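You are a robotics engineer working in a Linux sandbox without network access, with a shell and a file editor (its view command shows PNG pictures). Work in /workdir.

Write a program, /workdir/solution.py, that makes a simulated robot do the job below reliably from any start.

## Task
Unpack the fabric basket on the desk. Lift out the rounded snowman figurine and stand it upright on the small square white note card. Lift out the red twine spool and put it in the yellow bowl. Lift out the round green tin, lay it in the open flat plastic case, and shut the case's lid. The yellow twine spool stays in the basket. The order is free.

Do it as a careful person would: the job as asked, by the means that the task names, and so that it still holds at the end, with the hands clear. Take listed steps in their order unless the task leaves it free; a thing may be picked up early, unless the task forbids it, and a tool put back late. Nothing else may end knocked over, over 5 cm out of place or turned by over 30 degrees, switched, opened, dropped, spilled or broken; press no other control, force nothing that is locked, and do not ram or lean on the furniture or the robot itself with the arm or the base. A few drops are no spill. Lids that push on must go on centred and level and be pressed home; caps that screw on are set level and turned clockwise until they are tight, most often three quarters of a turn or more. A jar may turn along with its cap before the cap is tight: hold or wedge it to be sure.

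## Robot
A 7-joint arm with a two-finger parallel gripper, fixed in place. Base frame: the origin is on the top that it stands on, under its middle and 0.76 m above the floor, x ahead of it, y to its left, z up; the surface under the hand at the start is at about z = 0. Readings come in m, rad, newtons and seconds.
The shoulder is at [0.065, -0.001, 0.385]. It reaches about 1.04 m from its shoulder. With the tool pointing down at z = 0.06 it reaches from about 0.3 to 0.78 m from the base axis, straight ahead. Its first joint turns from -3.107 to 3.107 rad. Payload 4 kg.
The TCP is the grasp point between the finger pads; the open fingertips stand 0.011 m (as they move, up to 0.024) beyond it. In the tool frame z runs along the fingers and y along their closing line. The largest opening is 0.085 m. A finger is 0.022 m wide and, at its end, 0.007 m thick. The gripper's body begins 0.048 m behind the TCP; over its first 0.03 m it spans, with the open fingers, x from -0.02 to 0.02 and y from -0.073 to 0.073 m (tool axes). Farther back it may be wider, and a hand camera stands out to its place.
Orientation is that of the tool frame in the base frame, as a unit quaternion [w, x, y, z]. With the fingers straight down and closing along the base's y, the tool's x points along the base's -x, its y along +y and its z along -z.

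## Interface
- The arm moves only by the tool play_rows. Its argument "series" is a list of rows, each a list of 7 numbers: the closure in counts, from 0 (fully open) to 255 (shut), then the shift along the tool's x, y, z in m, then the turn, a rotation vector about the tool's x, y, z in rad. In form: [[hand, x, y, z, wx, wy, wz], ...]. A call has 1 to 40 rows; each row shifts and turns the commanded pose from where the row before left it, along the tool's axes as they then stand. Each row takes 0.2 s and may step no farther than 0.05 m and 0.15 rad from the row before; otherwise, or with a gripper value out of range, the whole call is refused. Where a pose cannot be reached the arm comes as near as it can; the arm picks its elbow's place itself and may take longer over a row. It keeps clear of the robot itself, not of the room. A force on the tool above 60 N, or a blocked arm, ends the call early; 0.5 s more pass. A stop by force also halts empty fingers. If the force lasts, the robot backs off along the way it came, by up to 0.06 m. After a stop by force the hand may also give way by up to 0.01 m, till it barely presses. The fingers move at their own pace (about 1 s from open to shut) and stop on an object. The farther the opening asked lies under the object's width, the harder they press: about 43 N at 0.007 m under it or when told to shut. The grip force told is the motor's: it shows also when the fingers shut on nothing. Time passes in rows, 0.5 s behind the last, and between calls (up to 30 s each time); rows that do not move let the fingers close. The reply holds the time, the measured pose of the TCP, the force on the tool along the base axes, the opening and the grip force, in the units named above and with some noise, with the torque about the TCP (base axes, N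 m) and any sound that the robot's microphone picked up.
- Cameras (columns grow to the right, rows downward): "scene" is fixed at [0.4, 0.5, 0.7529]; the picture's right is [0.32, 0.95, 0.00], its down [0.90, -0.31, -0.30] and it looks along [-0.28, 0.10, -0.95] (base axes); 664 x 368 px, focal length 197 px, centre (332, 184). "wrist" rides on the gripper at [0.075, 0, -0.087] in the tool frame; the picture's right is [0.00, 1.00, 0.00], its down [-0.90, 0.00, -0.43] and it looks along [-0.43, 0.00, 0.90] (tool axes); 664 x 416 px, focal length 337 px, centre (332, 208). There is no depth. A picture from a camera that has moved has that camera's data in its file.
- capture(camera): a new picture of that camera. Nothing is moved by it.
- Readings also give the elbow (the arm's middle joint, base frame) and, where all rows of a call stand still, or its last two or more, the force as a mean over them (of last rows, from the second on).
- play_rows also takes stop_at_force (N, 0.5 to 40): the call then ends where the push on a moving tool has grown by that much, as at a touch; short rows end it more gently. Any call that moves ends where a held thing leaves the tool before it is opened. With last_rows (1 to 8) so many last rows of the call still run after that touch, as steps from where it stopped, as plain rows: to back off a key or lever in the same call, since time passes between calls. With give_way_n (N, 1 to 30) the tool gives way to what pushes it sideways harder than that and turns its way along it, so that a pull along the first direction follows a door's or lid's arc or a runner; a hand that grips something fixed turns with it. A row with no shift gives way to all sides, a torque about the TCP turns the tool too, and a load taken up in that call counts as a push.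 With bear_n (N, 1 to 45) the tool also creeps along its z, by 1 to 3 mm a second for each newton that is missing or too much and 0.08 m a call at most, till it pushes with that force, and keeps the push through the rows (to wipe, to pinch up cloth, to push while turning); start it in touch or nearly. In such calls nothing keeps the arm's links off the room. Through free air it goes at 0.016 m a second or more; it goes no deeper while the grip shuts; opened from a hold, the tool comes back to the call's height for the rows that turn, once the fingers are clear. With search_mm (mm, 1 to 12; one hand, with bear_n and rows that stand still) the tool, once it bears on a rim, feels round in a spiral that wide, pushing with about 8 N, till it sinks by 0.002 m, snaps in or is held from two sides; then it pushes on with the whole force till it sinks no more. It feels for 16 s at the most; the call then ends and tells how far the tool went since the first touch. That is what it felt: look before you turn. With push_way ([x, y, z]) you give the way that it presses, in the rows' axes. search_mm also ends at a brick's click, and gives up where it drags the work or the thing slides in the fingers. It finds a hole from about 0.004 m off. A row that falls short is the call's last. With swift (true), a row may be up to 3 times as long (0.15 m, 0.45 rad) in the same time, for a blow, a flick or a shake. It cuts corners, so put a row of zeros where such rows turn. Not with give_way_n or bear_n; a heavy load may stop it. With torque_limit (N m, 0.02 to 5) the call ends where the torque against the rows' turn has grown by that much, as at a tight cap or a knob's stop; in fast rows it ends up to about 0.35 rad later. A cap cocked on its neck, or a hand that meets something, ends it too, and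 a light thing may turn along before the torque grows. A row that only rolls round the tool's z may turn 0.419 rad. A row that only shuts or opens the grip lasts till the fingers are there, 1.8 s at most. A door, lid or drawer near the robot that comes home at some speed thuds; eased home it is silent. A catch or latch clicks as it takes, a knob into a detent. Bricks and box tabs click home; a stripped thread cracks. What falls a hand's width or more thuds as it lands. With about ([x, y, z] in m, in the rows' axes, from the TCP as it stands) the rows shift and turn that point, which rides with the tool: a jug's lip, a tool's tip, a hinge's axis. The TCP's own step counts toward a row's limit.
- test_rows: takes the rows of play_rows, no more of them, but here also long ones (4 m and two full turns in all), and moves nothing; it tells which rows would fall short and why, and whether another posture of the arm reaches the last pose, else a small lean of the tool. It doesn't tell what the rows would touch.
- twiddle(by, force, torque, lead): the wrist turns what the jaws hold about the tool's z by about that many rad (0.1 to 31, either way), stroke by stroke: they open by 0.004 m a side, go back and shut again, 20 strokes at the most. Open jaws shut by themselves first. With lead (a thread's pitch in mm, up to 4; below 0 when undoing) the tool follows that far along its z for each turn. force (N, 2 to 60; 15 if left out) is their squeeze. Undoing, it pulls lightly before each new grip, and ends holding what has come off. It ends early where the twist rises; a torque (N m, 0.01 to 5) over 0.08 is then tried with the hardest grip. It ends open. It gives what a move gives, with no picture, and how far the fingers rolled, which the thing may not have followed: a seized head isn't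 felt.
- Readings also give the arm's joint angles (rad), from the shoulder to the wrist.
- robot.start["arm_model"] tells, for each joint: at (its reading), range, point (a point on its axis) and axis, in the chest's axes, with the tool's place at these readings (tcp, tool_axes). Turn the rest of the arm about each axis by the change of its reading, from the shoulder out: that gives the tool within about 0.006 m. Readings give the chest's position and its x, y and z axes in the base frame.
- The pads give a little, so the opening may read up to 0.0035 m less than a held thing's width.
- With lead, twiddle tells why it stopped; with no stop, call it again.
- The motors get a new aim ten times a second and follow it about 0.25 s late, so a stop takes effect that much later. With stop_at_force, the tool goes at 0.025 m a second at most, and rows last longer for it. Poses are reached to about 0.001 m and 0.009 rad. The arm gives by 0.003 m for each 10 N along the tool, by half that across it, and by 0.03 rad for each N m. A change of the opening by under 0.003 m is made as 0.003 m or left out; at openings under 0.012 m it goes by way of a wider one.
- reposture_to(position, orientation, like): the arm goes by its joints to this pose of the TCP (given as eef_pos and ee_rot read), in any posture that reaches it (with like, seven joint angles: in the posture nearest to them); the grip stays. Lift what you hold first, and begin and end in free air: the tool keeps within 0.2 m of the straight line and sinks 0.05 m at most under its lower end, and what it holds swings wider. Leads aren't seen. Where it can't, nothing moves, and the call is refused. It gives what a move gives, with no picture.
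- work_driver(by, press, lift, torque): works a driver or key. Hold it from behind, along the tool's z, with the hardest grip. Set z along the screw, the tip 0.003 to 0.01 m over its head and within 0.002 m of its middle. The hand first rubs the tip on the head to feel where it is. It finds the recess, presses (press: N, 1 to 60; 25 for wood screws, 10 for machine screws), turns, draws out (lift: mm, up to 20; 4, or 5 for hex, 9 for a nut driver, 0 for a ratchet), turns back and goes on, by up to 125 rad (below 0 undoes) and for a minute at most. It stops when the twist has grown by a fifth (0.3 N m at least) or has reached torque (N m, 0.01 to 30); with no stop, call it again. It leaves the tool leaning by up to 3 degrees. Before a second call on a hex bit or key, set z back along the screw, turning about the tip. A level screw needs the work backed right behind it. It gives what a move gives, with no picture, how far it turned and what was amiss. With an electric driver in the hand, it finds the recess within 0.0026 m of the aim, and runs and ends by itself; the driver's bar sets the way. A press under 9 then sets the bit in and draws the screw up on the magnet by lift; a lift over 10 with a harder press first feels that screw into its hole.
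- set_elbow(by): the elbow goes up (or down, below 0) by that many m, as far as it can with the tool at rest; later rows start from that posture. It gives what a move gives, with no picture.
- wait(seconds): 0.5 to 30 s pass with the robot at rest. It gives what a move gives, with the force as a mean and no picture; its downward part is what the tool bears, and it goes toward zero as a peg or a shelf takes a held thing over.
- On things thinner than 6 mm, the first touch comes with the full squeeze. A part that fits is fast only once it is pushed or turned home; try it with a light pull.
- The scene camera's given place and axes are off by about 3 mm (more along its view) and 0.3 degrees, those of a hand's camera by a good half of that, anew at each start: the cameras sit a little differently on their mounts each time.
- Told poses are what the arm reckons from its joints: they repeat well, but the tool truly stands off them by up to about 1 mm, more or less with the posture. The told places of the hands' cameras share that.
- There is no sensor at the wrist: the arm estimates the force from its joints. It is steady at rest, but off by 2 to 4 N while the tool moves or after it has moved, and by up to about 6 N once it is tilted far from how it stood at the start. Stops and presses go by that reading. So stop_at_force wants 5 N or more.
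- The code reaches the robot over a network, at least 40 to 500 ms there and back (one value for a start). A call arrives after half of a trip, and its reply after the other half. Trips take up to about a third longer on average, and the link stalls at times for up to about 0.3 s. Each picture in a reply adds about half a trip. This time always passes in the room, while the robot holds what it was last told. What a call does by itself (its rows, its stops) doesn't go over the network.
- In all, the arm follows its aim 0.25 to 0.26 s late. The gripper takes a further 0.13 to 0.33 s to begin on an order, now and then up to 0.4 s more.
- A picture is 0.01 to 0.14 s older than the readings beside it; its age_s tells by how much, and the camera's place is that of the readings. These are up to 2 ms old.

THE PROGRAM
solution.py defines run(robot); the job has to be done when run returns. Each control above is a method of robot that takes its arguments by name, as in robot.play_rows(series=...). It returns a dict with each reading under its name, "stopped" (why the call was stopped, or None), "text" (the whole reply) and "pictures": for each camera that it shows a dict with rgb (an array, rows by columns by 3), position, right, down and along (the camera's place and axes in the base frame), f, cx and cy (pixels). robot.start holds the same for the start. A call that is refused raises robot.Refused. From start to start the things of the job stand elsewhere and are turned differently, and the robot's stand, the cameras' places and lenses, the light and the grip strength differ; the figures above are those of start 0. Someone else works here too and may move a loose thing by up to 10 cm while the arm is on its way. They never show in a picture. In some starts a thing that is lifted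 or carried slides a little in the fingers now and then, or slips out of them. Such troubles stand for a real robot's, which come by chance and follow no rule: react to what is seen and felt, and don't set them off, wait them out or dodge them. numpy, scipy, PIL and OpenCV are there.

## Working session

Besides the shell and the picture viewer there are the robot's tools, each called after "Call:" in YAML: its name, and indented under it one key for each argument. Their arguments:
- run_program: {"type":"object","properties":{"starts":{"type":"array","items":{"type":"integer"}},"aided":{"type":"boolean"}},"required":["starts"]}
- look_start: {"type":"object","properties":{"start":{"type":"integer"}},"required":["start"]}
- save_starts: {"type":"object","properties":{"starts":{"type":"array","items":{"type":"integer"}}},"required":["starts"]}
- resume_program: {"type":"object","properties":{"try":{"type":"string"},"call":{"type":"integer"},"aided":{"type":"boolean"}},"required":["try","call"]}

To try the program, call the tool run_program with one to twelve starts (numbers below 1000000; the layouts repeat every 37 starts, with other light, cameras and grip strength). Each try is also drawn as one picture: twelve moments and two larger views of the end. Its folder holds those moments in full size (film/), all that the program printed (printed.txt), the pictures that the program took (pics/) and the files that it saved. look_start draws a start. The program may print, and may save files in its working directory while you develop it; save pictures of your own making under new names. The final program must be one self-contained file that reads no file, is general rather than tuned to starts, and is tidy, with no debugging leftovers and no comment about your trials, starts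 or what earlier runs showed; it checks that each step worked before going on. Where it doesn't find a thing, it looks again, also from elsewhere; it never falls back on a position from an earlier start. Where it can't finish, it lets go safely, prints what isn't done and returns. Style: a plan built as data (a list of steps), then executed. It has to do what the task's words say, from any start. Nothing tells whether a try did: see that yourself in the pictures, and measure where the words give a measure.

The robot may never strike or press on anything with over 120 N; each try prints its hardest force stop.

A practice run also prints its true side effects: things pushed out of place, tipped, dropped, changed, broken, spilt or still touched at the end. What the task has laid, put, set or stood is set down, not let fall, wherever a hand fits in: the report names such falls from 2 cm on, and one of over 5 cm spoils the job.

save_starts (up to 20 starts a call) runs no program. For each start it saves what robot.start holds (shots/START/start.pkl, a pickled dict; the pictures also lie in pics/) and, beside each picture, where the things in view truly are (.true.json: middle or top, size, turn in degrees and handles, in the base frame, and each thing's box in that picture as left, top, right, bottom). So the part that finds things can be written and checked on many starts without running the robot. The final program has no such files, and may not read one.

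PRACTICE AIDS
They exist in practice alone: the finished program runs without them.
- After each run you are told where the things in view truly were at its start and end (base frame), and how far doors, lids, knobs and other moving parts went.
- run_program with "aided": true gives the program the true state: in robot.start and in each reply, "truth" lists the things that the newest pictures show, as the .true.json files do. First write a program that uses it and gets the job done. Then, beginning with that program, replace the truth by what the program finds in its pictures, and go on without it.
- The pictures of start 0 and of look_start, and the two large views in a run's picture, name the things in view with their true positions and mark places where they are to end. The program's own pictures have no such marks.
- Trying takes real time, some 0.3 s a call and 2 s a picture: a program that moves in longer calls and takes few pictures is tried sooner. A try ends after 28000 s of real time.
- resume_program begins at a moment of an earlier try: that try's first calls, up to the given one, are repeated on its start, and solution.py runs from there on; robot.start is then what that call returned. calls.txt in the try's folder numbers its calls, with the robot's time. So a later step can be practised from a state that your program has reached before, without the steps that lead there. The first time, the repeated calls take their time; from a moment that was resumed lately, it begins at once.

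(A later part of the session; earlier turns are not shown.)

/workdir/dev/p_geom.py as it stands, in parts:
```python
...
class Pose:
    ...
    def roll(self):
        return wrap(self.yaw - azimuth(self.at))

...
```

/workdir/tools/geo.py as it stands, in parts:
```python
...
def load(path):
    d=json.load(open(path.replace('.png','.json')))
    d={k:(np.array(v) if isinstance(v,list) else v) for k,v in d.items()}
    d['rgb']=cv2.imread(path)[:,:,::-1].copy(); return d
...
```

Call:
run_program:
  starts: [8,20,14,17]
  aided: true

```text
start 8: the program ran to its end; ended at 174 s after 103 calls; force stops 0; side effects: none; picture: runs/009_start8/film.png
truly, at the start (base frame, m): snowman figurine middle [0.495, 0.17, 0.109], turned 135.0 degrees; note card middle [0.675, 0.173, 0.0], turned 170.0 degrees; twine spool middle [0.431, 0.24, 0.068], turned 135.0 degrees; glazed bowl middle [0.643, 0.318, 0.026], turned 135.0 degrees; ring tin middle [0.375, 0.177, 0.049], turned 135.0 degrees; project case top [0.328, 0.527, 0.003], turned -136.0 degrees; project case lid middle [0.393, 0.462, 0.163], turned to 80.0 degrees (shut 0.0, open 88.0); fabric basket middle [0.431, 0.177, 0.113], turned 135.0 degrees; twine spool middle [0.431, 0.106, 0.068], turned 135.0 degrees; pocket folder middle [0.417, 0.184, 0.028], turned 52.0 degrees; pocket folder middle [0.421, 0.194, 0.022], turned 48.0 degrees; pocket folder middle [0.438, 0.198, 0.016], turned 44.0 degrees; pocket folder middle [0.435, 0.209, 0.01], turned 50.0 degrees; pocket folder middle [0.438, 0.219, 0.004], turned 42.0 degrees; tab box middle [0.527, 0.385, 0.028], turned 55.0 degrees; floor lamp neck middle [0.901, 0.282, 0.45], turned to -0.0 degrees (shut -100.0, open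 0.0)
truly, at the end (base frame, m): twine spool middle [0.643, 0.317, 0.038], turned -159.0 degrees; glazed bowl middle [0.643, 0.318, 0.026], turned 135.0 degrees; ring tin middle [0.32, 0.535, 0.028], turned -131.0 degrees; project case top [0.328, 0.528, 0.003], turned -136.0 degrees; project case lid middle [0.327, 0.528, 0.053], turned to -0.0 degrees (shut 0.0, open 88.0); project case middle [0.328, 0.528, 0.025], turned -136.0 degrees; paper pad middle [0.35, 0.549, 0.01], turned -130.0 degrees; pearl pack middle [0.246, 0.447, 0.009], turned -136.0 degrees; grey curtain middle [0.147, 0.549, 0.672], its own corners [[-0.077, 0.35, 0.041], [0.343, 0.759, 0.037], [0.298, 0.735, 1.305], [-0.038, 0.399, 1.305]], 3% lying open; tab box middle [0.527, 0.385, 0.028], turned 55.0 degrees; fabric basket middle [0.431, 0.177, 0.113], turned 135.0 degrees; pocket folder middle [0.421, 0.194, 0.022], turned 48.0 degrees; pocket folder middle [0.438, 0.219, 0.004], turned 42.0 degrees; pocket folder middle [0.417, 0.184, 0.028], turned 52.0 degrees
truly, parts that move: project case lid turns from 0 (shut) to 88 (open) degrees: 80 at the start, -0 to 80 on the way, -0 at the end; floor lamp neck turns from -100 (shut) to 0 (open) degrees: -0 at the start, -0 to -0 on the way, -0 at the end

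start 20: the program ran to its end; ended at 175 s after 103 calls; force stops 0; side effects: none; picture: runs/009_start20/film.png
truly, at the start (base frame, m): snowman figurine middle [0.46, 0.205, 0.109], turned 135.0 degrees; note card middle [0.64, 0.209, 0.0], turned 170.0 degrees; twine spool middle [0.396, 0.276, 0.068], turned 135.0 degrees; glazed bowl middle [0.608, 0.354, 0.026], turned 135.0 degrees; ring tin middle [0.339, 0.212, 0.049], turned 135.0 degrees; project case top [0.25, 0.493, 0.003], turned 45.0 degrees; project case lid middle [0.184, 0.558, 0.163], turned to 80.0 degrees (shut 0.0, open 88.0); twine spool middle [0.396, 0.141, 0.068], turned 135.0 degrees; fabric basket middle [0.396, 0.212, 0.113], turned 135.0 degrees
truly, at the end (base frame, m): snowman figurine middle [0.639, 0.208, 0.073], turned 130.0 degrees; note card middle [0.639, 0.208, 0.0], turned 170.0 degrees; twine spool middle [0.608, 0.354, 0.038], turned -165.0 degrees; glazed bowl middle [0.608, 0.354, 0.026], turned 135.0 degrees; ring tin middle [0.259, 0.485, 0.028], turned 106.0 degrees; project case top [0.25, 0.493, 0.003], turned 45.0 degrees; project case lid middle [0.251, 0.492, 0.053], turned to 0.0 degrees (shut 0.0, open 88.0); project case middle [0.25, 0.493, 0.025], turned 45.0 degrees; paper pad middle [0.228, 0.472, 0.01], turned 51.0 degrees; pearl pack middle [0.331, 0.574, 0.009], turned 45.0 degrees; fabric basket middle [0.396, 0.212, 0.113], turned 135.0 degrees; grey curtain middle [0.112, 0.584, 0.672], its own corners [[-0.113, 0.385, 0.041], [0.308, 0.794, 0.037], [0.262, 0.77, 1.305], [-0.074, 0.434, 1.305]], 3% lying open; tab box middle [0.491, 0.421, 0.028], turned 55.0 degrees; pocket folder middle [0.385, 0.23, 0.022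], turned 48.0 degrees; pocket folder middle [0.382, 0.219, 0.028], turned 52.0 degrees; pocket folder middle [0.4, 0.244, 0.01], turned 50.0 degrees
truly, parts that move: project case lid turns from 0 (shut) to 88 (open) degrees: 80 at the start, 0 to 80 on the way, 0 at the end

start 14: the program ran to its end; ended at 156 s after 106 calls; force stops 0; side effects: none; picture: runs/009_start14/film.png
truly, at the start (base frame, m): snowman figurine middle [0.354, 0.311, 0.109], turned 135.0 degrees; note card middle [0.534, 0.315, 0.0], turned 170.0 degrees; twine spool middle [0.29, 0.382, 0.068], turned 135.0 degrees; glazed bowl middle [0.486, 0.451, 0.026], turned 135.0 degrees; ring tin middle [0.233, 0.318, 0.049], turned 135.0 degrees; project case top [0.144, 0.599, 0.003], turned 45.0 degrees; project case lid middle [0.078, 0.664, 0.163], turned to 80.0 degrees (shut 0.0, open 88.0); grey curtain middle [0.006, 0.69, 0.672], its own corners [[-0.219, 0.491, 0.041], [0.202, 0.9, 0.037], [0.156, 0.876, 1.305], [-0.18, 0.54, 1.305]], 3% lying open; grey curtain middle [-0.358, 0.336, 0.674], its own corners [[-0.575, 0.201, 0.045], [-0.215, 0.537, 0.038], [-0.214, 0.503, 1.304], [-0.528, 0.189, 1.305]], 3% lying open
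truly, at the end (base frame, m): snowman figurine middle [0.533, 0.315, 0.073], turned 119.0 degrees; note card middle [0.534, 0.315, 0.0], turned 170.0 degrees; twine spool middle [0.483, 0.453, 0.038], turned -173.0 degrees; glazed bowl middle [0.486, 0.451, 0.026], turned 135.0 degrees; ring tin middle [0.153, 0.592, 0.028], turned 120.0 degrees; project case lid middle [0.144, 0.598, 0.053], turned to -0.0 degrees (shut 0.0, open 88.0); project case middle [0.144, 0.599, 0.025], turned 45.0 degrees; paper pad middle [0.122, 0.578, 0.01], turned 51.0 degrees; pearl pack middle [0.225, 0.68, 0.009], turned 45.0 degrees; fabric basket middle [0.293, 0.322, 0.113], turned 136.0 degrees; grey curtain middle [0.006, 0.69, 0.672], its own corners [[-0.219, 0.491, 0.041], [0.202, 0.9, 0.037], [0.156, 0.876, 1.305], [-0.18, 0.54, 1.305]], 3% lying open; tab box middle [0.385, 0.527, 0.028], turned 55.0 degrees; pocket folder middle [0.278, 0.329, 0.028], turned 52.0 degrees; pocket folder middle [0.28, 0.336, 0.022], turned 48.0 degrees; pocket folder middle [0.294, 0.35, 0.01], turned 50.0 degrees; pocket folder middle [0.297, 0.361, 0.004], turned 42.0 degrees
truly, parts that move: project case lid turns from 0 (shut) to 88 (open) degrees: 80 at the start, -0 to 80 on the way, -0 at the end; floor lamp neck turns from -100 (shut) to 0 (open) degrees: -0 at the start, -0 to -0 on the way, -0 at the end

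start 17: the program ran to its end; ended at 171 s after 118 calls; force stops 0; side effects: none; picture: runs/009_start17/film.png
truly, at the start (base frame, m): snowman figurine middle [0.318, 0.205, 0.109], turned 135.0 degrees; note card middle [0.499, 0.209, 0.0], turned 170.0 degrees; twine spool middle [0.255, 0.276, 0.068], turned 135.0 degrees; glazed bowl middle [0.467, 0.354, 0.026], turned 135.0 degrees; ring tin middle [0.198, 0.212, 0.049], turned 135.0 degrees; project case top [0.108, 0.493, 0.003], turned 45.0 degrees; project case lid middle [0.043, 0.558, 0.163], turned to 80.0 degrees (shut 0.0, open 88.0); grey curtain middle [-0.029, 0.584, 0.672], its own corners [[-0.254, 0.385, 0.041], [0.166, 0.794, 0.037], [0.121, 0.77, 1.305], [-0.215, 0.434, 1.305]], 3% lying open; fabric basket middle [0.255, 0.212, 0.113], turned 135.0 degrees
truly, at the end (base frame, m): snowman figurine middle [0.499, 0.209, 0.073], turned 124.0 degrees; note card middle [0.498, 0.209, 0.0], turned 170.0 degrees; twine spool middle [0.465, 0.355, 0.038], turned 174.0 degrees; glazed bowl middle [0.467, 0.354, 0.026], turned 135.0 degrees; ring tin middle [0.116, 0.483, 0.028], turned 118.0 degrees; project case top [0.108, 0.493, 0.003], turned 45.0 degrees; project case lid middle [0.109, 0.492, 0.053], turned to -0.0 degrees (shut 0.0, open 88.0); project case middle [0.108, 0.493, 0.025], turned 45.0 degrees; paper pad middle [0.087, 0.472, 0.01], turned 51.0 degrees; pearl pack middle [0.19, 0.574, 0.009], turned 45.0 degrees; fabric basket middle [0.255, 0.213, 0.113], turned 135.0 degrees; grey curtain middle [-0.029, 0.584, 0.672], its own corners [[-0.254, 0.385, 0.041], [0.166, 0.794, 0.037], [0.121, 0.77, 1.305], [-0.215, 0.434, 1.305]], 3% lying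 open; tab box middle [0.35, 0.421, 0.028], turned 55.0 degrees; pocket folder middle [0.244, 0.23, 0.022], turned 48.0 degrees; pocket folder middle [0.241, 0.221, 0.028], turned 52.0 degrees; pocket folder middle [0.258, 0.244, 0.01], turned 50.0 degrees
truly, parts that move: project case lid turns from 0 (shut) to 88 (open) degrees: 80 at the start, -0 to 80 on the way, -0 at the end; floor lamp neck turns from -100 (shut) to 0 (open) degrees: -0 at the start, -0 to -0 on the way, -0 at the end
```

```bash
cd /workdir; cat > tools/tr.sh <<'E'
#!/bin/bash
for d in runs/$1; do echo "== $d"; grep -v capture $d/trace.txt | sed 's/the force on the tool changed[^|]*/FORCE/; s/mean force: [^|]*//' | { if [ -z "$3" ]; then sed 's/ q=\[[^]]*\]//'; else cat; fi; } | grep -E "$2" | cut -c1-230; done
E
chmod +x tools/tr.sh; tools/tr.sh '009*' 'moved|BLOCK|LOST|# lid|press|sound|short|lying'; tools/tr.sh '009*' '^1 ' q
```

```text
== runs/009_start14
    # moved grey curtain [0.006, 0.69, 0.672] [-0.358, 0.336, 0.674] None
    # moved grey curtain [-0.358, 0.336, 0.674] [0.006, 0.69, 0.672] None
98 play press 10 t=143.0 p=[0.2017, 0.5441, 0.0873] F=[0.4, -2.7, 3.1] w=0.0 g=27.9 stopped in row 10: FORCE
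    # lid 10 2.3 0.0038
101 play press 16 t=147.2 p=[0.1968, 0.5479, 0.0799] F=[0.1, -1.5, 1.9] w=0.0 g=27.8 heard: click | stopped in row 12: FORCE
    # lid 16 -0.0 -0.0036
== runs/009_start17
    # LOST
113 play press 10 t=162.7 p=[0.1624, 0.4382, 0.0801] F=[0.8, -0.9, 1.3] w=0.0 g=12.1 heard: click | stopped in row 13: FORCE
    # lid 10 -0.0 -0.0034
== runs/009_start20
98 play press 10 t=165.9 p=[0.3072, 0.4374, 0.0854] F=[4.0, -2.4, -0.4] w=0.0 g=31.4 heard: click | stopped in row 11: FORCE
    # lid 10 0.0 0.0019
== runs/009_start8
58 play placed1 red t=92.6 p=[0.6418, 0.3179, 0.283] F=[-1.0, -1.2, -1.9] w=0.0672 g=0.0 out of reach, approached as far as the arm can: row 4 (row 4: joint 4 at its end (1 is at the shoulder); short
60 play find ring tin t=96.1 p=[0.6405, 0.3168, 0.2868] F=[-1.1, -1.5, -1.2] w=0.0824 g=0.1 out of reach, approached as far as the arm can: row 1 (row 1: joint 4 at its end (1 is at the shoulder); short
98 play press 10 t=163.9 p=[0.2753, 0.583, 0.0805] F=[-1.6, -3.3, -0.4] w=0.0 g=17.2 heard: click | stopped in row 13: FORCE
    # lid 10 -0.0 -0.003
== runs/009_start14
1 repo unfold t=2.8 p=[0.3145, 0.2999, 0.4196] F=[-3.1, 1.0, -0.3] w=0.0852 g=0.0 q=[0.5, 0.3, -0.1, 1.6, -0.4, 1.5, 2.0] 
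== runs/009_start17
1 repo unfold t=3.2 p=[0.2762, 0.1914, 0.4189] F=[-0.2, 2.2, -1.0] w=0.0852 g=0.1 q=[0.4, 0.1, 0.1, 1.8, -0.4, 1.5, 2.2] 
== runs/009_start20
1 repo unfold t=13.4 p=[0.4125, 0.1863, 0.4192] F=[2.0, -1.4, 2.0] w=0.0851 g=0.1 q=[0.1, 0.3, -0.1, 1.5, -0.4, 1.5, 2.0] 
== runs/009_start8
1 repo unfold t=2.7 p=[0.4438, 0.1495, 0.419] F=[-1.3, -0.8, -1.3] w=0.0852 g=0.1 q=[-0.0, 0.3, -0.1, 1.5, -0.4, 1.5, 2.0] 
```

```bash
cd /workdir; grep -B7 -A4 LOST runs/009_start17/trace.txt | sed 's/ q=\[[^]]*\]//' | cut -c1-220; cat > tools/mv.py <<'E'
import pickle,sys,glob,numpy as np
for d in sorted(sum([glob.glob('runs/'+g) for g in sys.argv[1].split(',')],[])):
    last={}; print('==',d)
    for e in pickle.load(open(d+'/pics.pkl','rb')):
        for t in e['truth'] or []:
            if 'centre' not in t or t['name'] in ('pocket folder','grey curtain','project case lid'): continue
            c=np.array(t['centre']); L=last.setdefault(t['name'],[])
            if t['name']=='twine spool' and len(L)<2 and all(np.linalg.norm(c-l)>0.05 for l in L) or not L: L.append(c); continue
            i=int(np.argmin([np.linalg.norm(c-l) for l in L])) if t['name']=='twine spool' and min(np.linalg.norm(c-l) for l in L)<0.02 else int(np.argmax([l[1] for l in L]))
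            if np.linalg.norm(c-L[i])>0.0025:
                held=e['state']['grip_force']>5 and np.linalg.norm(c-e['state']['eef_pos'])<0.07
                if not held and not e['tag'].startswith('placed0'): print('  ',e['n'],e['tag'],t['name'],L[i],'->',c,t.get('tilt'))
                L[i]=c
E
python3 tools/mv.py '009*'; python3 - <<'E'
import pickle,numpy as np,glob,sys
from scipy.spatial.transform import Rotation as Rot
for d in sorted(glob.glob('runs/009*')):
    for e in pickle.load(open(d+'/pics.pkl','rb')):
        if e['tag'].startswith('held'):
            n={'sno':'snowman figurine','red':'twine spool','rin':'ring tin'}[e['tag'][6:9]]
            p=np.array(e['state']['eef_pos']); R=Rot.from_quat(np.roll(e['state']['ee_rot'],-1)).as_matrix()
            ts=sorted([t for t in e['truth'] if t['name']==n],key=lambda t:np.linalg.norm(t['centre']-p))
            if e['tag'][4]=='0': print('\n',d[-7:],e['tag'][6:9],end=' ')
            if ts: print(np.round(R.T@(ts[0]['centre']-p)*1000).astype(int),ts[0]['tilt'],end='; ')
E
```

```text
65 play in t=96.4 p=[0.2057, 0.2132, 0.1113] F=[-0.5, -0.7, 0.2] w=0.0824 g=0.2 
66 capture near ring tin
67 play near ring tin t=99.1 p=[0.1992, 0.2132, 0.0605] F=[0.0, -0.8, -0.8] w=0.0824 g=0.0 
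68 play near ring tin t=101.0 p=[0.1992, 0.2132, 0.0608] F=[0.1, -0.8, -0.6] w=0.0688 g=21.4 mean force: [0.14, -0.71, -0.48]
69 capture held0 ring tin
70 play held0 ring tin t=102.5 p=[0.2115, 0.2134, 0.1587] F=[-0.1, 0.5, -0.7] w=0.0572 g=0.5 stopped in row 5: the held thing left the tool; the commanded pose is now the measured one
71 capture held1 ring tin
    # LOST
72 play held1 ring tin t=104.3 p=[0.2113, 0.2136, 0.1591] F=[-0.4, -0.1, -1.6] w=0.082 g=0.1 mean force: [-0.47, -0.11, -1.49]
73 play lost t=105.7 p=[0.2325, 0.2156, 0.2996] F=[-0.5, 0.8, -0.7] w=0.082 g=0.0 
74 capture lost
75 play find ring tin t=109.3 p=[0.2098, 0.2073, 0.3151] F=[0.8, -0.5, -0.1] w=0.082 g=0.1 
== runs/009_start14
   46 held0 red ring tin [0.233 0.318 0.049] -> [0.236 0.321 0.049] 0
   46 held0 red twine spool [0.29  0.247 0.068] -> [0.293 0.251 0.068] 0
== runs/009_start17
   71 held1 ring tin ring tin [0.198 0.212 0.049] -> [0.206 0.213 0.049] 0
== runs/009_start20
== runs/009_start8

 start14 sno [-8  0 37] 0; [-9  0 38] 0; [-9  0 37] 0; [-9 -1 38] 0; 
 start14 red [ 0 -1 12] 0; [ 0  0 12] 0; [ 0  0 13] 0; [ 0  0 12] 0; 
 start14 rin [ 2  0 13] 0; [ 2  0 14] 0; [ 2  0 13] 1; [ 2 -1 13] 0; 
 start17 sno [-7  0 37] 0; [-7  1 38] 0; [-8  0 37] 0; [-8  0 36] 1; 
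 start17 red [ 3  1 12] 0; [ 1  1 13] 1; [ 1  0 13] 0; [ 2  1 13] 1; 
 start17 rin [ 1  0 12] 0; [ 10   0 109] 0; 
 start17 rin [ 0  1 12] 0; [-1  0 13] 1; [-1  1 13] 0; [-1  1 14] 0; 
 start20 sno [-8  1 38] 0; [-8  0 37] 1; [-9  1 38] 0; [-8  1 38] 1; 
 start20 red [ 3  0 10] 0; [ 4  0 11] 0; [ 4  0 10] 0; [ 3  0 10] 0; 
 start20 rin [ 1  0 12] 0; [ 2  0 13] 1; [ 1  0 12] 0; [ 1  0 12] 1; 
 _start8 sno [-7  0 37] 0; [-7  0 37] 0; [-7  0 36] 0; [-7  1 37] 0; 
 _start8 red [ 3  0 11] 0; [ 3  0 12] 0; [ 2  0 12] 1; [ 3  1 11] 0; 
 _start8 rin [ 2  0 13] 0; [ 3  0 12] 0; [ 0  1 13] 0; [ 0  0 14] 0; 
```

```bash
cd /workdir; for s in 14 17 20 8; do grep -A6 -m2 'grasp' runs/009_start$s/trace.txt | tail -7 | grep -v capt | sed 's/ q=\[[^]]*\]//; s/mean force.*//' | cut -c1-150; done; grep -A3 'placed1 red' runs/009_start8/trace.txt | head -1 | cut -c100-; python3 - <<'E'
import pickle,glob
for d in sorted(glob.glob('runs/009*')):
    P=pickle.load(open(d+'/pics.pkl','rb'))
    for e in P:
        if e['tag'] in('near red','held0 red'): print(d,e['tag'],e['state']['ee_rot'],[(t['name'][:4],t['centre']) for t in e['truth'] if t['name'] in('twine spool','fabric basket')])
E
```

```text
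    # grasp -0.0076 [-72. -16.]
41 play in t=56.6 p=[0.3043, 0.3382, 0.2399] F=[-1.3, -0.9, 0.0] w=0.0672 g=0.1 
42 play in t=61.9 p=[0.2945, 0.3685, 0.1271] F=[-0.7, 0.2, 0.4] w=0.0672 g=0.1 
44 play near red t=64.7 p=[0.2904, 0.3818, 0.0791] F=[-1.3, -1.5, 0.1] w=0.0672 g=0.0 
45 play near red t=66.8 p=[0.2905, 0.3818, 0.0796] F=[-1.5, -0.9, -1.0] w=0.0456 g=37.3 
    # grasp -0.0061 [-75. -16.]
41 play in t=56.7 p=[0.2676, 0.2308, 0.2404] F=[0.6, 1.0, 0.1] w=0.0668 g=0.0 
42 play in t=62.0 p=[0.2583, 0.2635, 0.126] F=[0.7, 0.3, -0.3] w=0.0668 g=0.1 
44 play near red t=64.6 p=[0.255, 0.2757, 0.0798] F=[0.0, -1.1, 1.2] w=0.0668 g=0.0 
45 play near red t=66.5 p=[0.2554, 0.2757, 0.0801] F=[-0.1, -0.9, -0.5] w=0.046 g=22.1 
    # grasp 0.0034 [-90. -16.]
41 play in t=71.5 p=[0.3956, 0.2304, 0.2388] F=[2.7, 0.1, 1.2] w=0.0673 g=0.1 
42 play in t=76.8 p=[0.396, 0.2616, 0.128] F=[1.9, -1.1, 4.5] w=0.0673 g=0.1 
44 play near red t=79.8 p=[0.3962, 0.2765, 0.0783] F=[1.9, -0.6, 2.3] w=0.0673 g=0.0 
45 play near red t=81.8 p=[0.396, 0.2763, 0.0786] F=[1.8, -0.7, 2.5] w=0.0481 g=37.9 
    # grasp 0.0078 [-96. -16.]
41 play in t=63.1 p=[0.4272, 0.1942, 0.2405] F=[-1.5, -0.4, -1.5] w=0.0672 g=0.1 
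42 play in t=68.7 p=[0.4296, 0.2261, 0.1271] F=[-0.9, -0.7, -1.1] w=0.0672 g=0.0 
44 play near red t=71.6 p=[0.431, 0.2401, 0.0789] F=[-0.7, -0.8, -1.0] w=0.0672 g=0.0 
45 play near red t=73.6 p=[0.4309, 0.24, 0.0793] F=[-0.7, -0.9, -0.8] w=0.0476 g=27.0 
3, 0.5, 0.0, -0.7, 2.0, -1.0] out of reach, approached as far as the arm can: row 4 (row 4: joint 4 at its end (1 is at the shoulder); short
runs/009_start14 near red [-0.086, 0.801, -0.581, -0.115] [('twin', [0.29, 0.382, 0.068]), ('fabr', [0.29, 0.319, 0.113]), ('twin', [0.29, 0.248, 0.068])]
runs/009_start14 held0 red [-0.081, 0.801, -0.583, -0.112] [('twin', [0.29, 0.385, 0.068]), ('fabr', [0.293, 0.322, 0.113]), ('twin', [0.293, 0.251, 0.068])]
runs/009_start17 near red [-0.086, 0.784, -0.605, -0.109] [('twin', [0.255, 0.276, 0.068]), ('fabr', [0.255, 0.212, 0.113]), ('twin', [0.255, 0.141, 0.068])]
runs/009_start17 held0 red [-0.087, 0.787, -0.601, -0.11] [('twin', [0.254, 0.276, 0.068]), ('fabr', [0.255, 0.213, 0.113]), ('twin', [0.256, 0.143, 0.068])]
runs/009_start20 near red [0.099, -0.699, 0.701, 0.099] [('twin', [0.396, 0.276, 0.068]), ('fabr', [0.396, 0.212, 0.113]), ('twin', [0.396, 0.141, 0.068])]
runs/009_start20 held0 red [0.099, -0.699, 0.701, 0.099] [('twin', [0.396, 0.276, 0.068]), ('fabr', [0.396, 0.212, 0.113]), ('twin', [0.396, 0.141, 0.068])]
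runs/009_start8 near red [0.104, -0.664, 0.735, 0.092] [('twin', [0.431, 0.24, 0.068]), ('fabr', [0.431, 0.177, 0.113]), ('twin', [0.431, 0.106, 0.068])]
runs/009_start8 held0 red [0.105, -0.662, 0.736, 0.093] [('twin', [0.431, 0.24, 0.068]), ('fabr', [0.431, 0.177, 0.113]), ('twin', [0.431, 0.106, 0.068])]
```

```bash
cd /workdir && ls && ls dev tools runs && cat dev/p_geom.py
```

```text
dev
pics
runs
shots
solution.py
start0
tools
view
dev:
e1.py
e2.py
e3.py
e4.py
p_arm.py
p_geom.py
spy.py
t1.py
xlib.py

runs:
002_start1
004_start3
005_start3
006_start3
007_start3
008_start3
009_start14
009_start17
009_start20
009_start8

tools:
geo.py
mont.py
mv.py
ps.py
sheet.py
tab.py
tab2.py
tr.sh
import pickle
from dataclasses import dataclass, replace, field
import cv2
import numpy as np
from scipy.spatial.transform import Rotation

UP = np.array([0.0, 0.0, 1.0])
CAMERA_AT = np.array([0.075, 0.0, -0.087])
CAMERA_TILT = np.arctan2(0.43, 0.903)
FULL_OPEN = 0.085
BASE_AXIS = np.array([0.06, 0.0])
ROLL_RANGE = 2.6
deg = np.radians


def heading(angle):
    return np.array([np.cos(angle), np.sin(angle), 0.0])


def bearing(vector):
    return float(np.arctan2(vector[1], vector[0]))


def wrap(angle):
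    return (angle + np.pi) % (2 * np.pi) - np.pi


def level(point, z):
    return np.array([point[0], point[1], z])


def apart(a, b):
    return float(np.hypot(a[0] - b[0], a[1] - b[1]))


def azimuth(point):
    return bearing(np.asarray(point)[:2] - BASE_AXIS)


@dataclass(frozen=True)
class Pose:
    at: np.ndarray
    yaw: float
    pitch: float = 0.0

    @property
    def axes(self):
        side = heading(self.yaw)
        x = side * np.cos(self.pitch) + UP * np.sin(self.pitch)
        z = side * np.sin(self.pitch) - UP * np.cos(self.pitch)
        return np.column_stack([x, np.cross(z, x), z])

    @property
    def roll(self):
        return wrap(self.yaw - azimuth(self.at))

    def shifted(self, by):
        return replace(self, at=self.at + by)

    def backed(self, by):
        return self.shifted(-by * self.axes[:, 2])

    def raised(self, z):
        return replace(self, at=level(self.at, z))

    def place(self, points):
        return self.at + points @ self.axes.T

    def towards(self, other, part):
        at = self.at + part * (other.at - self.at)
        turn = other.roll - self.roll + wrap(azimuth(other.at) - azimuth(self.at))
        return Pose(at, self.yaw + part * turn, self.pitch + part * (other.pitch - self.pitch))


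def between(a, b, step, turn=0.13):
    swing = abs(a.towards(b, 1.0).yaw - a.yaw) + abs(b.pitch - a.pitch)
    count = max(1, int(np.ceil(max(np.linalg.norm(b.at - a.at) / step, swing / turn))))
    return [a.towards(b, (i + 1) / count) for i in range(count)]


def viewpoint(camera, yaw, slant=0.0):
    pose = Pose(np.zeros(3), yaw, CAMERA_TILT - slant)
    return pose.shifted(camera - pose.axes @ CAMERA_AT)


def tip_reach(width):
    sine = 0.641 - (FULL_OPEN - width) / 0.114
    return 0.011 + 0.057 * (np.sqrt(1 - sine ** 2) - 0.7675)


def line_points(a, b, step=0.009):
    return np.linspace(a, b, int(np.linalg.norm(np.subtract(b, a)) / step) + 2)


def hand_points(width):
    tip, half = tip_reach(width), width / 2
    outline = [(0.011, half, tip), (0.011, half + 0.008, tip), (0.011, half + 0.014, tip - 0.036),
               (0.0135, half + 0.028, tip - 0.045), (0.0135, half + 0.031, tip - 0.051),
               (0.0135, 0.0625 + 0.07 * width, -0.063 - 0.29 * width), (0.02, 0.04, -0.1)]
    edges = list(zip(outline, outline[1:]))
    edges += [((0.011, half, tip), (0.011, half, tip - 0.038)), ((0.02, half + 0.015, tip - 0.045), (0.02, 0.012, -0.05))]
    quarter = np.vstack([line_points(a, b) for a, b in edges])
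    parts = [quarter * (sx, sy, 1) for sx in (-1, 1) for sy in (-1, 1)]
    camera = [((0.04, 0.015, -0.115), (0.062, 0.016, -0.09)), ((0.062, 0.016, -0.09), (0.088, 0.016, -0.078)),
              ((0.088, 0.016, -0.078), (0.1, 0.016, -0.104)), ((0.03, 0.047, -0.142), (0.085, 0.047, -0.142)),
              ((0.085, 0.047, -0.142), (0.085, 0.0, -0.142)), ((0.085, 0.047, -0.142), (0.085, 0.047, -0.178))]
    side = np.vstack([line_points(a, b) for a, b in camera])
    parts += [side, side * (1, -1, 1)]
    ring = np.array([heading(a) for a in np.linspace(0, 2 * np.pi, 16, endpoint=False)])
    parts += [ring * (0.04 if back < 0.16 else 0.048) - UP * back for back in np.arange(0.1, 0.36, 0.02)]
    return np.vstack(parts)


@dataclass
class Basket:
    at: np.ndarray
    yaw: float
    HALF = (0.114, 0.097)
    POWER = 3.3
    DEPTH = 0.159

    @property
    def floor(self):
        return self.at[2] - self.DEPTH

    def outside(self, points):
        d = np.atleast_2d(points) - self.at
        u = np.abs(d @ heading(self.yaw)) / self.HALF[0] + 1e-6
        v = np.abs(d @ heading(self.yaw + np.pi / 2)) / self.HALF[1] + 1e-6
        size = (u ** self.POWER + v ** self.POWER) ** (1 / self.POWER)
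        slope = np.hypot((u / size) ** (self.POWER - 1) / self.HALF[0], (v / size) ** (self.POWER - 1) / self.HALF[1])
        return (size - 1) / slope

    def holds(self, point):
        return self.outside(point)[0] < 0

    def clearance(self, points, tcp):
        out, height = self.outside(points), points[:, 2] - self.floor
        if self.holds(tcp):
            gap = np.interp(height, [0, 0.035, 0.07, 0.12, 0.159], [-0.016, -0.003, 0.001, 0.001, -0.002]) - out
        else:
            gap = out - 0.012
        above = points[:, 2] - self.at[2]
        return np.where(gap > 0, np.hypot(gap, np.maximum(above, 0)), np.maximum(gap, above)).min()


@dataclass
class Case:
    at: np.ndarray
    yaw: float
    lid: float
    LENGTH, WIDTH, HEIGHT = 0.33, 0.22, 0.05
    HINGE_Z, LID_REACH, LID_HALF = 0.052, 0.2275, 0.006

    @property
    def front(self):
        return heading(self.yaw)

    @property
    def along(self):
        return heading(self.yaw + np.pi / 2)

    @property
    def hinge(self):
        return self.at - self.front * (self.WIDTH / 2 + 0.001) + UP * self.HINGE_Z

    def lid_axes(self, angle):
        return (self.front * np.cos(angle) + UP * np.sin(angle), UP * np.cos(angle) - self.front * np.sin(angle))

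    def clearance(self, points, tcp):
        d = points - self.hinge
        out, normal = self.lid_axes(self.lid)
        gaps = np.column_stack([np.abs(d @ self.along) - self.LENGTH / 2,
                                np.abs(d @ out - self.LID_REACH / 2) - self.LID_REACH / 2,
                                np.abs(d @ normal) - self.LID_HALF])
        return (np.linalg.norm(np.maximum(gaps, 0), axis=1) + np.minimum(gaps.max(axis=1), 0)).min()


@dataclass(frozen=True)
class Kind:
    name: str
    radius: float
    height: float
    hold_at: float = 0.0
    hold_width: float = 0.0


SNOWMAN = Kind("snowman", 0.03, 0.144, 0.110, 0.041)
RED_SPOOL = Kind("red spool", 0.024, 0.062, 0.042, 0.048)
YELLOW_SPOOL = Kind("yellow spool", 0.024, 0.062)
TIN = Kind("tin", 0.034, 0.024, 0.024, 0.066)
BOWL = Kind("bowl", 0.06, 0.051)


@dataclass
class Thing:
    kind: Kind
    at: np.ndarray

    def clearance(self, points, tcp):
        gap = np.hypot(*(points - self.at)[:, :2].T) - self.kind.radius
        above = points[:, 2] - self.at[2] - self.kind.height
        return np.where(gap > 0, np.hypot(gap, np.maximum(above, 0)), np.maximum(gap, above)).min()

    def points(self):
        ring = np.array([heading(a) for a in np.linspace(0, 2 * np.pi, 16, endpoint=False)]) * self.kind.radius
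        return np.vstack([self.at + ring + UP * z for z in np.linspace(0, self.kind.height, 5)])


def clearance(poses, points, obstacles):
    return min([o.clearance(p.place(points), p.at) for p in poses for o in obstacles], default=1.0)
```

```bash
cd /workdir && cat dev/p_arm.py dev/spy.py dev/e4.py
```

```text
class Trouble(Exception):
    """A step did not come out as it should."""


class Arm:
    def __init__(self, robot):
        self.robot = robot
        self.state = robot.start
        self.opening = FULL_OPEN

    @property
    def at(self):
        return np.array(self.state["eef_pos"])

    @property
    def axes(self):
        return Rotation.from_quat(np.roll(self.state["ee_rot"], -1)).as_matrix()

    @property
    def pose(self):
        x, y, z = self.axes.T
        yaw = bearing(y) + np.pi / 2
        return Pose(self.at, yaw, float(np.arctan2(z @ heading(yaw), -z[2])))

    @property
    def width(self):
        return self.state["grip_width"]

    @property
    def force(self):
        return np.array(self.state["wrist_force"])

    @property
    def closure(self):
        return int(np.clip(round((FULL_OPEN - self.opening) / FULL_OPEN * 255), 0, 255))

    def play(self, rows, **options):
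        self.state = self.robot.play_rows(series=rows, **options)
        return self.state["stopped"]

    def follow(self, poses, step=0.04, guard=None):
        path, last = [], self.pose
        for pose in poses:
            path += between(last, pose, step)
            last = pose
        options = {"stop_at_force": guard} if guard else {}
        for first in range(0, len(path), 40):
            at, axes, rows = self.at, self.axes, []
            for pose in path[first:first + 40]:
                turn = Rotation.from_matrix(axes.T @ pose.axes).as_rotvec()
                shift = axes.T @ (pose.at - at)
                turn *= min(1.0, 0.149 / max(np.linalg.norm(turn), 1e-9))
                shift *= min(1.0, 0.049 / max(np.linalg.norm(shift), 1e-9))
                rows.append([self.closure, *shift.tolist(), *turn.tolist()])
                at, axes = at + axes @ shift, axes @ Rotation.from_rotvec(turn).as_matrix()
            if self.play(rows, **options):
                return self.state["stopped"]
        return None

    def jaws(self, opening):
        self.opening = opening
        self.play([[self.closure, 0, 0, 0, 0, 0, 0]])
        return self.width

    def unfold(self, pose):
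        like = [azimuth(pose.at), 0.3, 0.0, 1.5, 0.0, 1.3, pose.roll]
        quaternion = np.roll(Rotation.from_matrix(pose.axes).as_quat(), 1)
        self.state = self.robot.reposture_to(position=pose.at.tolist(), orientation=quaternion.tolist(), like=like)

    def picture(self, camera="wrist"):
        return self.robot.capture(camera=camera)["pictures"][camera]


class Spy:
    def __init__(self, robot):
        self._r = robot; self.start = robot.start; self.Refused = robot.Refused; self.n = 0
        self.truth = list(robot.start.get('truth', [])); self.last = robot.start
        self.pics = [dict(n=0, tag='start', cam=c, pic=p, truth=robot.start.get('truth'), state={k: v for k, v in robot.start.items() if k not in ('pictures', 'truth')}) for c, p in robot.start['pictures'].items()]
        self.tag = ''; self.lines = []
    def __getattr__(self, name):
        f = getattr(self._r, name)
        def call(**kw):
            rep = f(**kw); self.n += 1
            if name == 'capture':
                self.truth = rep.get('truth', [])
                self.pics.append(dict(n=self.n, tag=self.tag, cam=kw['camera'], pic=rep['pictures'][kw['camera']], truth=rep.get('truth'), state={k: v for k, v in self.last.items() if k not in ('pictures', 'truth')}))
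                self.lines.append('%d capture %s' % (self.n, self.tag))
            elif name != 'test_rows':
                self.last = rep
                extra = [l for l in rep['text'].split('\n') if l.split(':')[0] not in ('time_s', 'eef_pos', 'ee_rot', 'wrist_force', 'moment', 'grip_width', 'grip_force', 'joint angles', 'elbow', 'chest position', 'chest axes') and not l.startswith('joints allow')]
                self.lines.append('%d %s %s t=%s p=%s F=%s w=%s g=%s q=%s %s' % (self.n, name[:4], self.tag, rep['time_s'], rep['eef_pos'], rep['wrist_force'], rep['grip_width'], rep['grip_force'], np.round(rep['joint angles'], 1).tolist(), ' | '.join(e[:110] for e in extra)))
            return rep
        return call
    def note(self, *a):
        self.lines.append('    # ' + ' '.join(str(x) for x in a))
    def save(self):
        pickle.dump(self.pics, open('pics.pkl', 'wb')); open('trace.txt', 'w').write('\n'.join(self.lines) + '\n')


def pick_pose(thing, width, obstacles):
    H = hand_points(width); best = None
    for y in range(-180, 180, 3):
        for p in range(-16, 13, 4):
            g = Pose(thing.at + UP * thing.kind.hold_at, deg(y), deg(p))
            if abs(g.roll) > ROLL_RANGE - 0.3: continue
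            c = clearance([g.backed(d) for d in np.arange(0, 0.2, 0.025)], H, obstacles)
            c = min(c, 0.012) - 0.004 * abs(g.pitch)
            if best is None or c > best[0]: best = (c, g)
    return best

def run(robot):
    spy = Spy(robot)
    try:
        job(spy)
    finally:
        spy.save()

def job(spy):
    arm = Arm(spy); A = np.array; known = {}
    def upd():
        for t in spy.truth:
            n = t['name']
            if n == 'twine spool':
                if 'red' not in known:
                    sn = known.get('snowman figurine') or [q for q in spy.truth if q['name'] == 'snowman figurine'][0]
                    known['red' if t['centre'][1] > sn['centre'][1] else 'yellow'] = t; continue
                if 'yellow' not in known and apart(t['centre'], known['red']['centre']) > 0.1: known['yellow'] = t; continue
                n = 'yellow' if 'yellow' in known and apart(t['centre'], known['yellow']['centre']) < 0.02 else 'red'
            if n == 'project case' and 'top' not in t or n == 'pocket folder': continue
            if n in known and 'centre' in t and n != 'project case lid' and apart(t['centre'], known[n]['centre']) > 0.004 and arm.opening > 0:
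                spy.note('moved', n, known[n]['centre'], t['centre'], t.get('tilt'))
            known[n] = t
    def look(tag, pose=None):
        spy.tag = tag
        if pose is not None: arm.follow(pose if isinstance(pose, list) else [pose])
        arm.picture(); upd()
    foot = lambda n: level(known[n]['centre'], known[n]['foot_top_z'][0])
    upd()
    b = foot('snowman figurine') + [-0.064, 0.007, 0]
    spy.tag = 'unfold'
    v1 = viewpoint(level(b, 0.53), azimuth(b) + np.pi / 2)
    arm.unfold(v1)
    look('v1'); arm.picture('scene'); upd()
    look('v2', viewpoint(level(b + 0.06 * heading(v1.yaw), 0.43), v1.yaw - 0.8, deg(5)))
    basket = Basket(level(known['fabric basket']['centre'], 0.196), deg(known['fabric basket']['yaw']))
    def get_case():
        lid = known['project case lid']; f = A(lid['handles'][0]) - A(lid['pivot'])
        return Case(level(known['project case']['top'], 0), bearing(f), deg(lid['now']))
    c0 = A(known['project case']['top']) if 'project case' in known else b + [-0.146, 0.28, 0]
    away = bearing(c0 - b)
    look('case0', viewpoint(level(c0 - 0.12 * heading(away), 0.47), away, deg(-12)))
    look('case1', viewpoint(level(c0 - 0.01 * heading(away), 0.46), away))
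    case = get_case()
    bw = foot('glazed bowl')
    look('bowl', [viewpoint(level(b, 0.45), away - 0.8), viewpoint(level(bw, 0.40), bearing(bw - b))])
    cd = foot('note card')
    look('card', viewpoint(level(cd, 0.36), bearing(cd - b)))
    for name, kind, width, dest, others in (('snowman figurine', SNOWMAN, 0.064, 'note card', ['red', 'yellow']), ('red', RED_SPOOL, 0.067, 'glazed bowl', ['yellow']), ('ring tin', TIN, 0.082, 'project case', ['yellow'])):
      for attempt in range(2):
        cruise = 0.225 + kind.hold_at
        thing = Thing(kind, foot(name))
        if known[name]['tilt'] > 10: spy.note('lying', known[name]); break
        c, g = pick_pose(thing, width, [basket] + [Thing(RED_SPOOL, foot(o)) for o in others])
        arm.opening = width
        look('find ' + name, [arm.pose.raised(max(0.31, arm.at[2])), viewpoint(level(basket.at, 0.42), g.yaw, deg(8))])
        up = lambda z: g.backed((z - g.at[2]) / np.cos(g.pitch))
        look('over ' + name, up(0.24))
        thing = Thing(kind, foot(name))
        c, g = pick_pose(thing, width, [basket] + [Thing(RED_SPOOL, foot(o)) for o in others])
        spy.note('grasp', round(c, 4), np.degrees([g.yaw, g.pitch]))
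        spy.tag = 'in'
        arm.follow([up(0.24)])
        if arm.follow([g.backed(0.05)], guard=7): spy.note('BLOCKED'); arm.follow([up(0.24)]); continue
        look('near ' + name)
        if apart(foot(name), thing.at) > 0.004: arm.follow([up(0.24)]); continue
        if arm.follow([g], guard=7): spy.note('BLOCKED'); arm.follow([up(0.24)]); continue
        arm.jaws(0.0); look('held0 ' + name)
        stop = arm.follow([g.shifted(UP * 0.01), up(cruise)], step=0.025)
        look('held1 ' + name)
        if stop or arm.width < 0.02: spy.note('LOST'); arm.jaws(width); look('lost', up(0.3)); continue
        def target():
            if dest == 'project case':
                case = get_case(); return level(case.at + 0.012 * case.front, 0.016)
            return foot(dest) + UP * (0.001 if dest == 'note card' else 0.008)
        def plan():
            obst = [basket, get_case()] + ([Thing(SNOWMAN, foot('snowman figurine'))] if kind is not SNOWMAN else []) + ([Thing(BOWL, foot('glazed bowl'))] if kind is not RED_SPOOL else [])
            best = None
            for y in range(-180, 180, 10):
                p = Pose(target() + UP * kind.hold_at, deg(y), g.pitch)
                if abs(p.roll) > ROLL_RANGE - 0.3: continue
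                c = min(0.03, clearance([p.shifted(UP * d) for d in np.arange(0, 0.3, 0.03)], hand_points(width), obst)) - 0.003 * abs(p.roll - g.roll)
                if best is None or c > best[0]: best = (c, p)
            return best[1]
        p = plan()
        if kind is TIN and (case.front @ (b - case.at)) < 0: cruise = 0.335
        spy.tag = 'carry'
        stop = arm.follow([arm.pose.raised(cruise), p.raised(cruise)], step=0.03)
        look('held2 ' + name)
        if stop or arm.width < 0.02: spy.note('LOST'); arm.jaws(width); look('lost', arm.pose.raised(0.33)); continue
        p = plan()
        stop = arm.follow([p.raised(cruise), p.shifted(UP * 0.06)], step=0.03)
        look('held3 ' + name)
        if stop or arm.width < 0.02: spy.note('LOST'); arm.jaws(width); look('lost', arm.pose.raised(0.33)); continue
        p = plan()
        arm.follow([p.shifted(UP * 0.025)], step=0.02)
        spy.tag = 'touch'
        arm.follow([p.shifted(-UP * 0.012)], step=0.003, guard=6)
        spy.note('touch at', round(arm.at[2] - p.at[2], 4))
        arm.jaws(width)
        look('placed0 ' + name, arm.pose.shifted(UP * 0.1))
        look('placed1 ' + name, arm.pose.raised(max(cruise, 0.3)))
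        break
    case = get_case()
    arm.opening = 0.0
    side = 1 if case.front @ (b - case.at) > 0 else -1
    yaw = case.yaw if side > 0 else case.yaw + np.pi
    def push(angle, gap=0.0, reach=0.2):
        lean = deg(np.interp(angle, [0, deg(45), deg(80)], [-10, 0, 12]))
        out, normal = case.lid_axes(angle)
        pose = Pose(np.zeros(3), yaw, -side * lean)
        tip = case.hinge + reach * out + normal * (case.LID_HALF + gap + 0.011 * abs(pose.axes[:, 0] @ normal))
        return pose.shifted(tip - 0.024 * pose.axes[:, 2])
    first = push(case.lid, 0.012)
    look('lid top', [arm.pose.raised(0.335), first.backed(0.06)])
    spy.tag = 'lid'
    arm.follow([first], guard=6)
    for a in (70, 55, 40, 25, 10, 4):
        st = arm.follow([push(deg(a))], step=0.01, guard=15)
        look('lid %d' % a)
    for force in (10, 16, 24, 32, 40):
        spy.tag = 'press %d' % force
        arm.follow([push(0, -0.006 - 0.0004 * force, 0.19)], step=0.002, guard=force)
        look('lid 0'); spy.note('lid', force, known['project case lid']['now'], (arm.at - push(0).at)[2].round(4))
        if known['project case lid']['now'] < 0.7: break
        arm.follow([push(deg(4), 0, 0.19)])
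    look('shut0', arm.pose.raised(0.2))
    arm.opening = FULL_OPEN
    look('shut1', [arm.pose.raised(0.3), viewpoint(level(c0 - 0.01 * heading(away), 0.46), away)])
```

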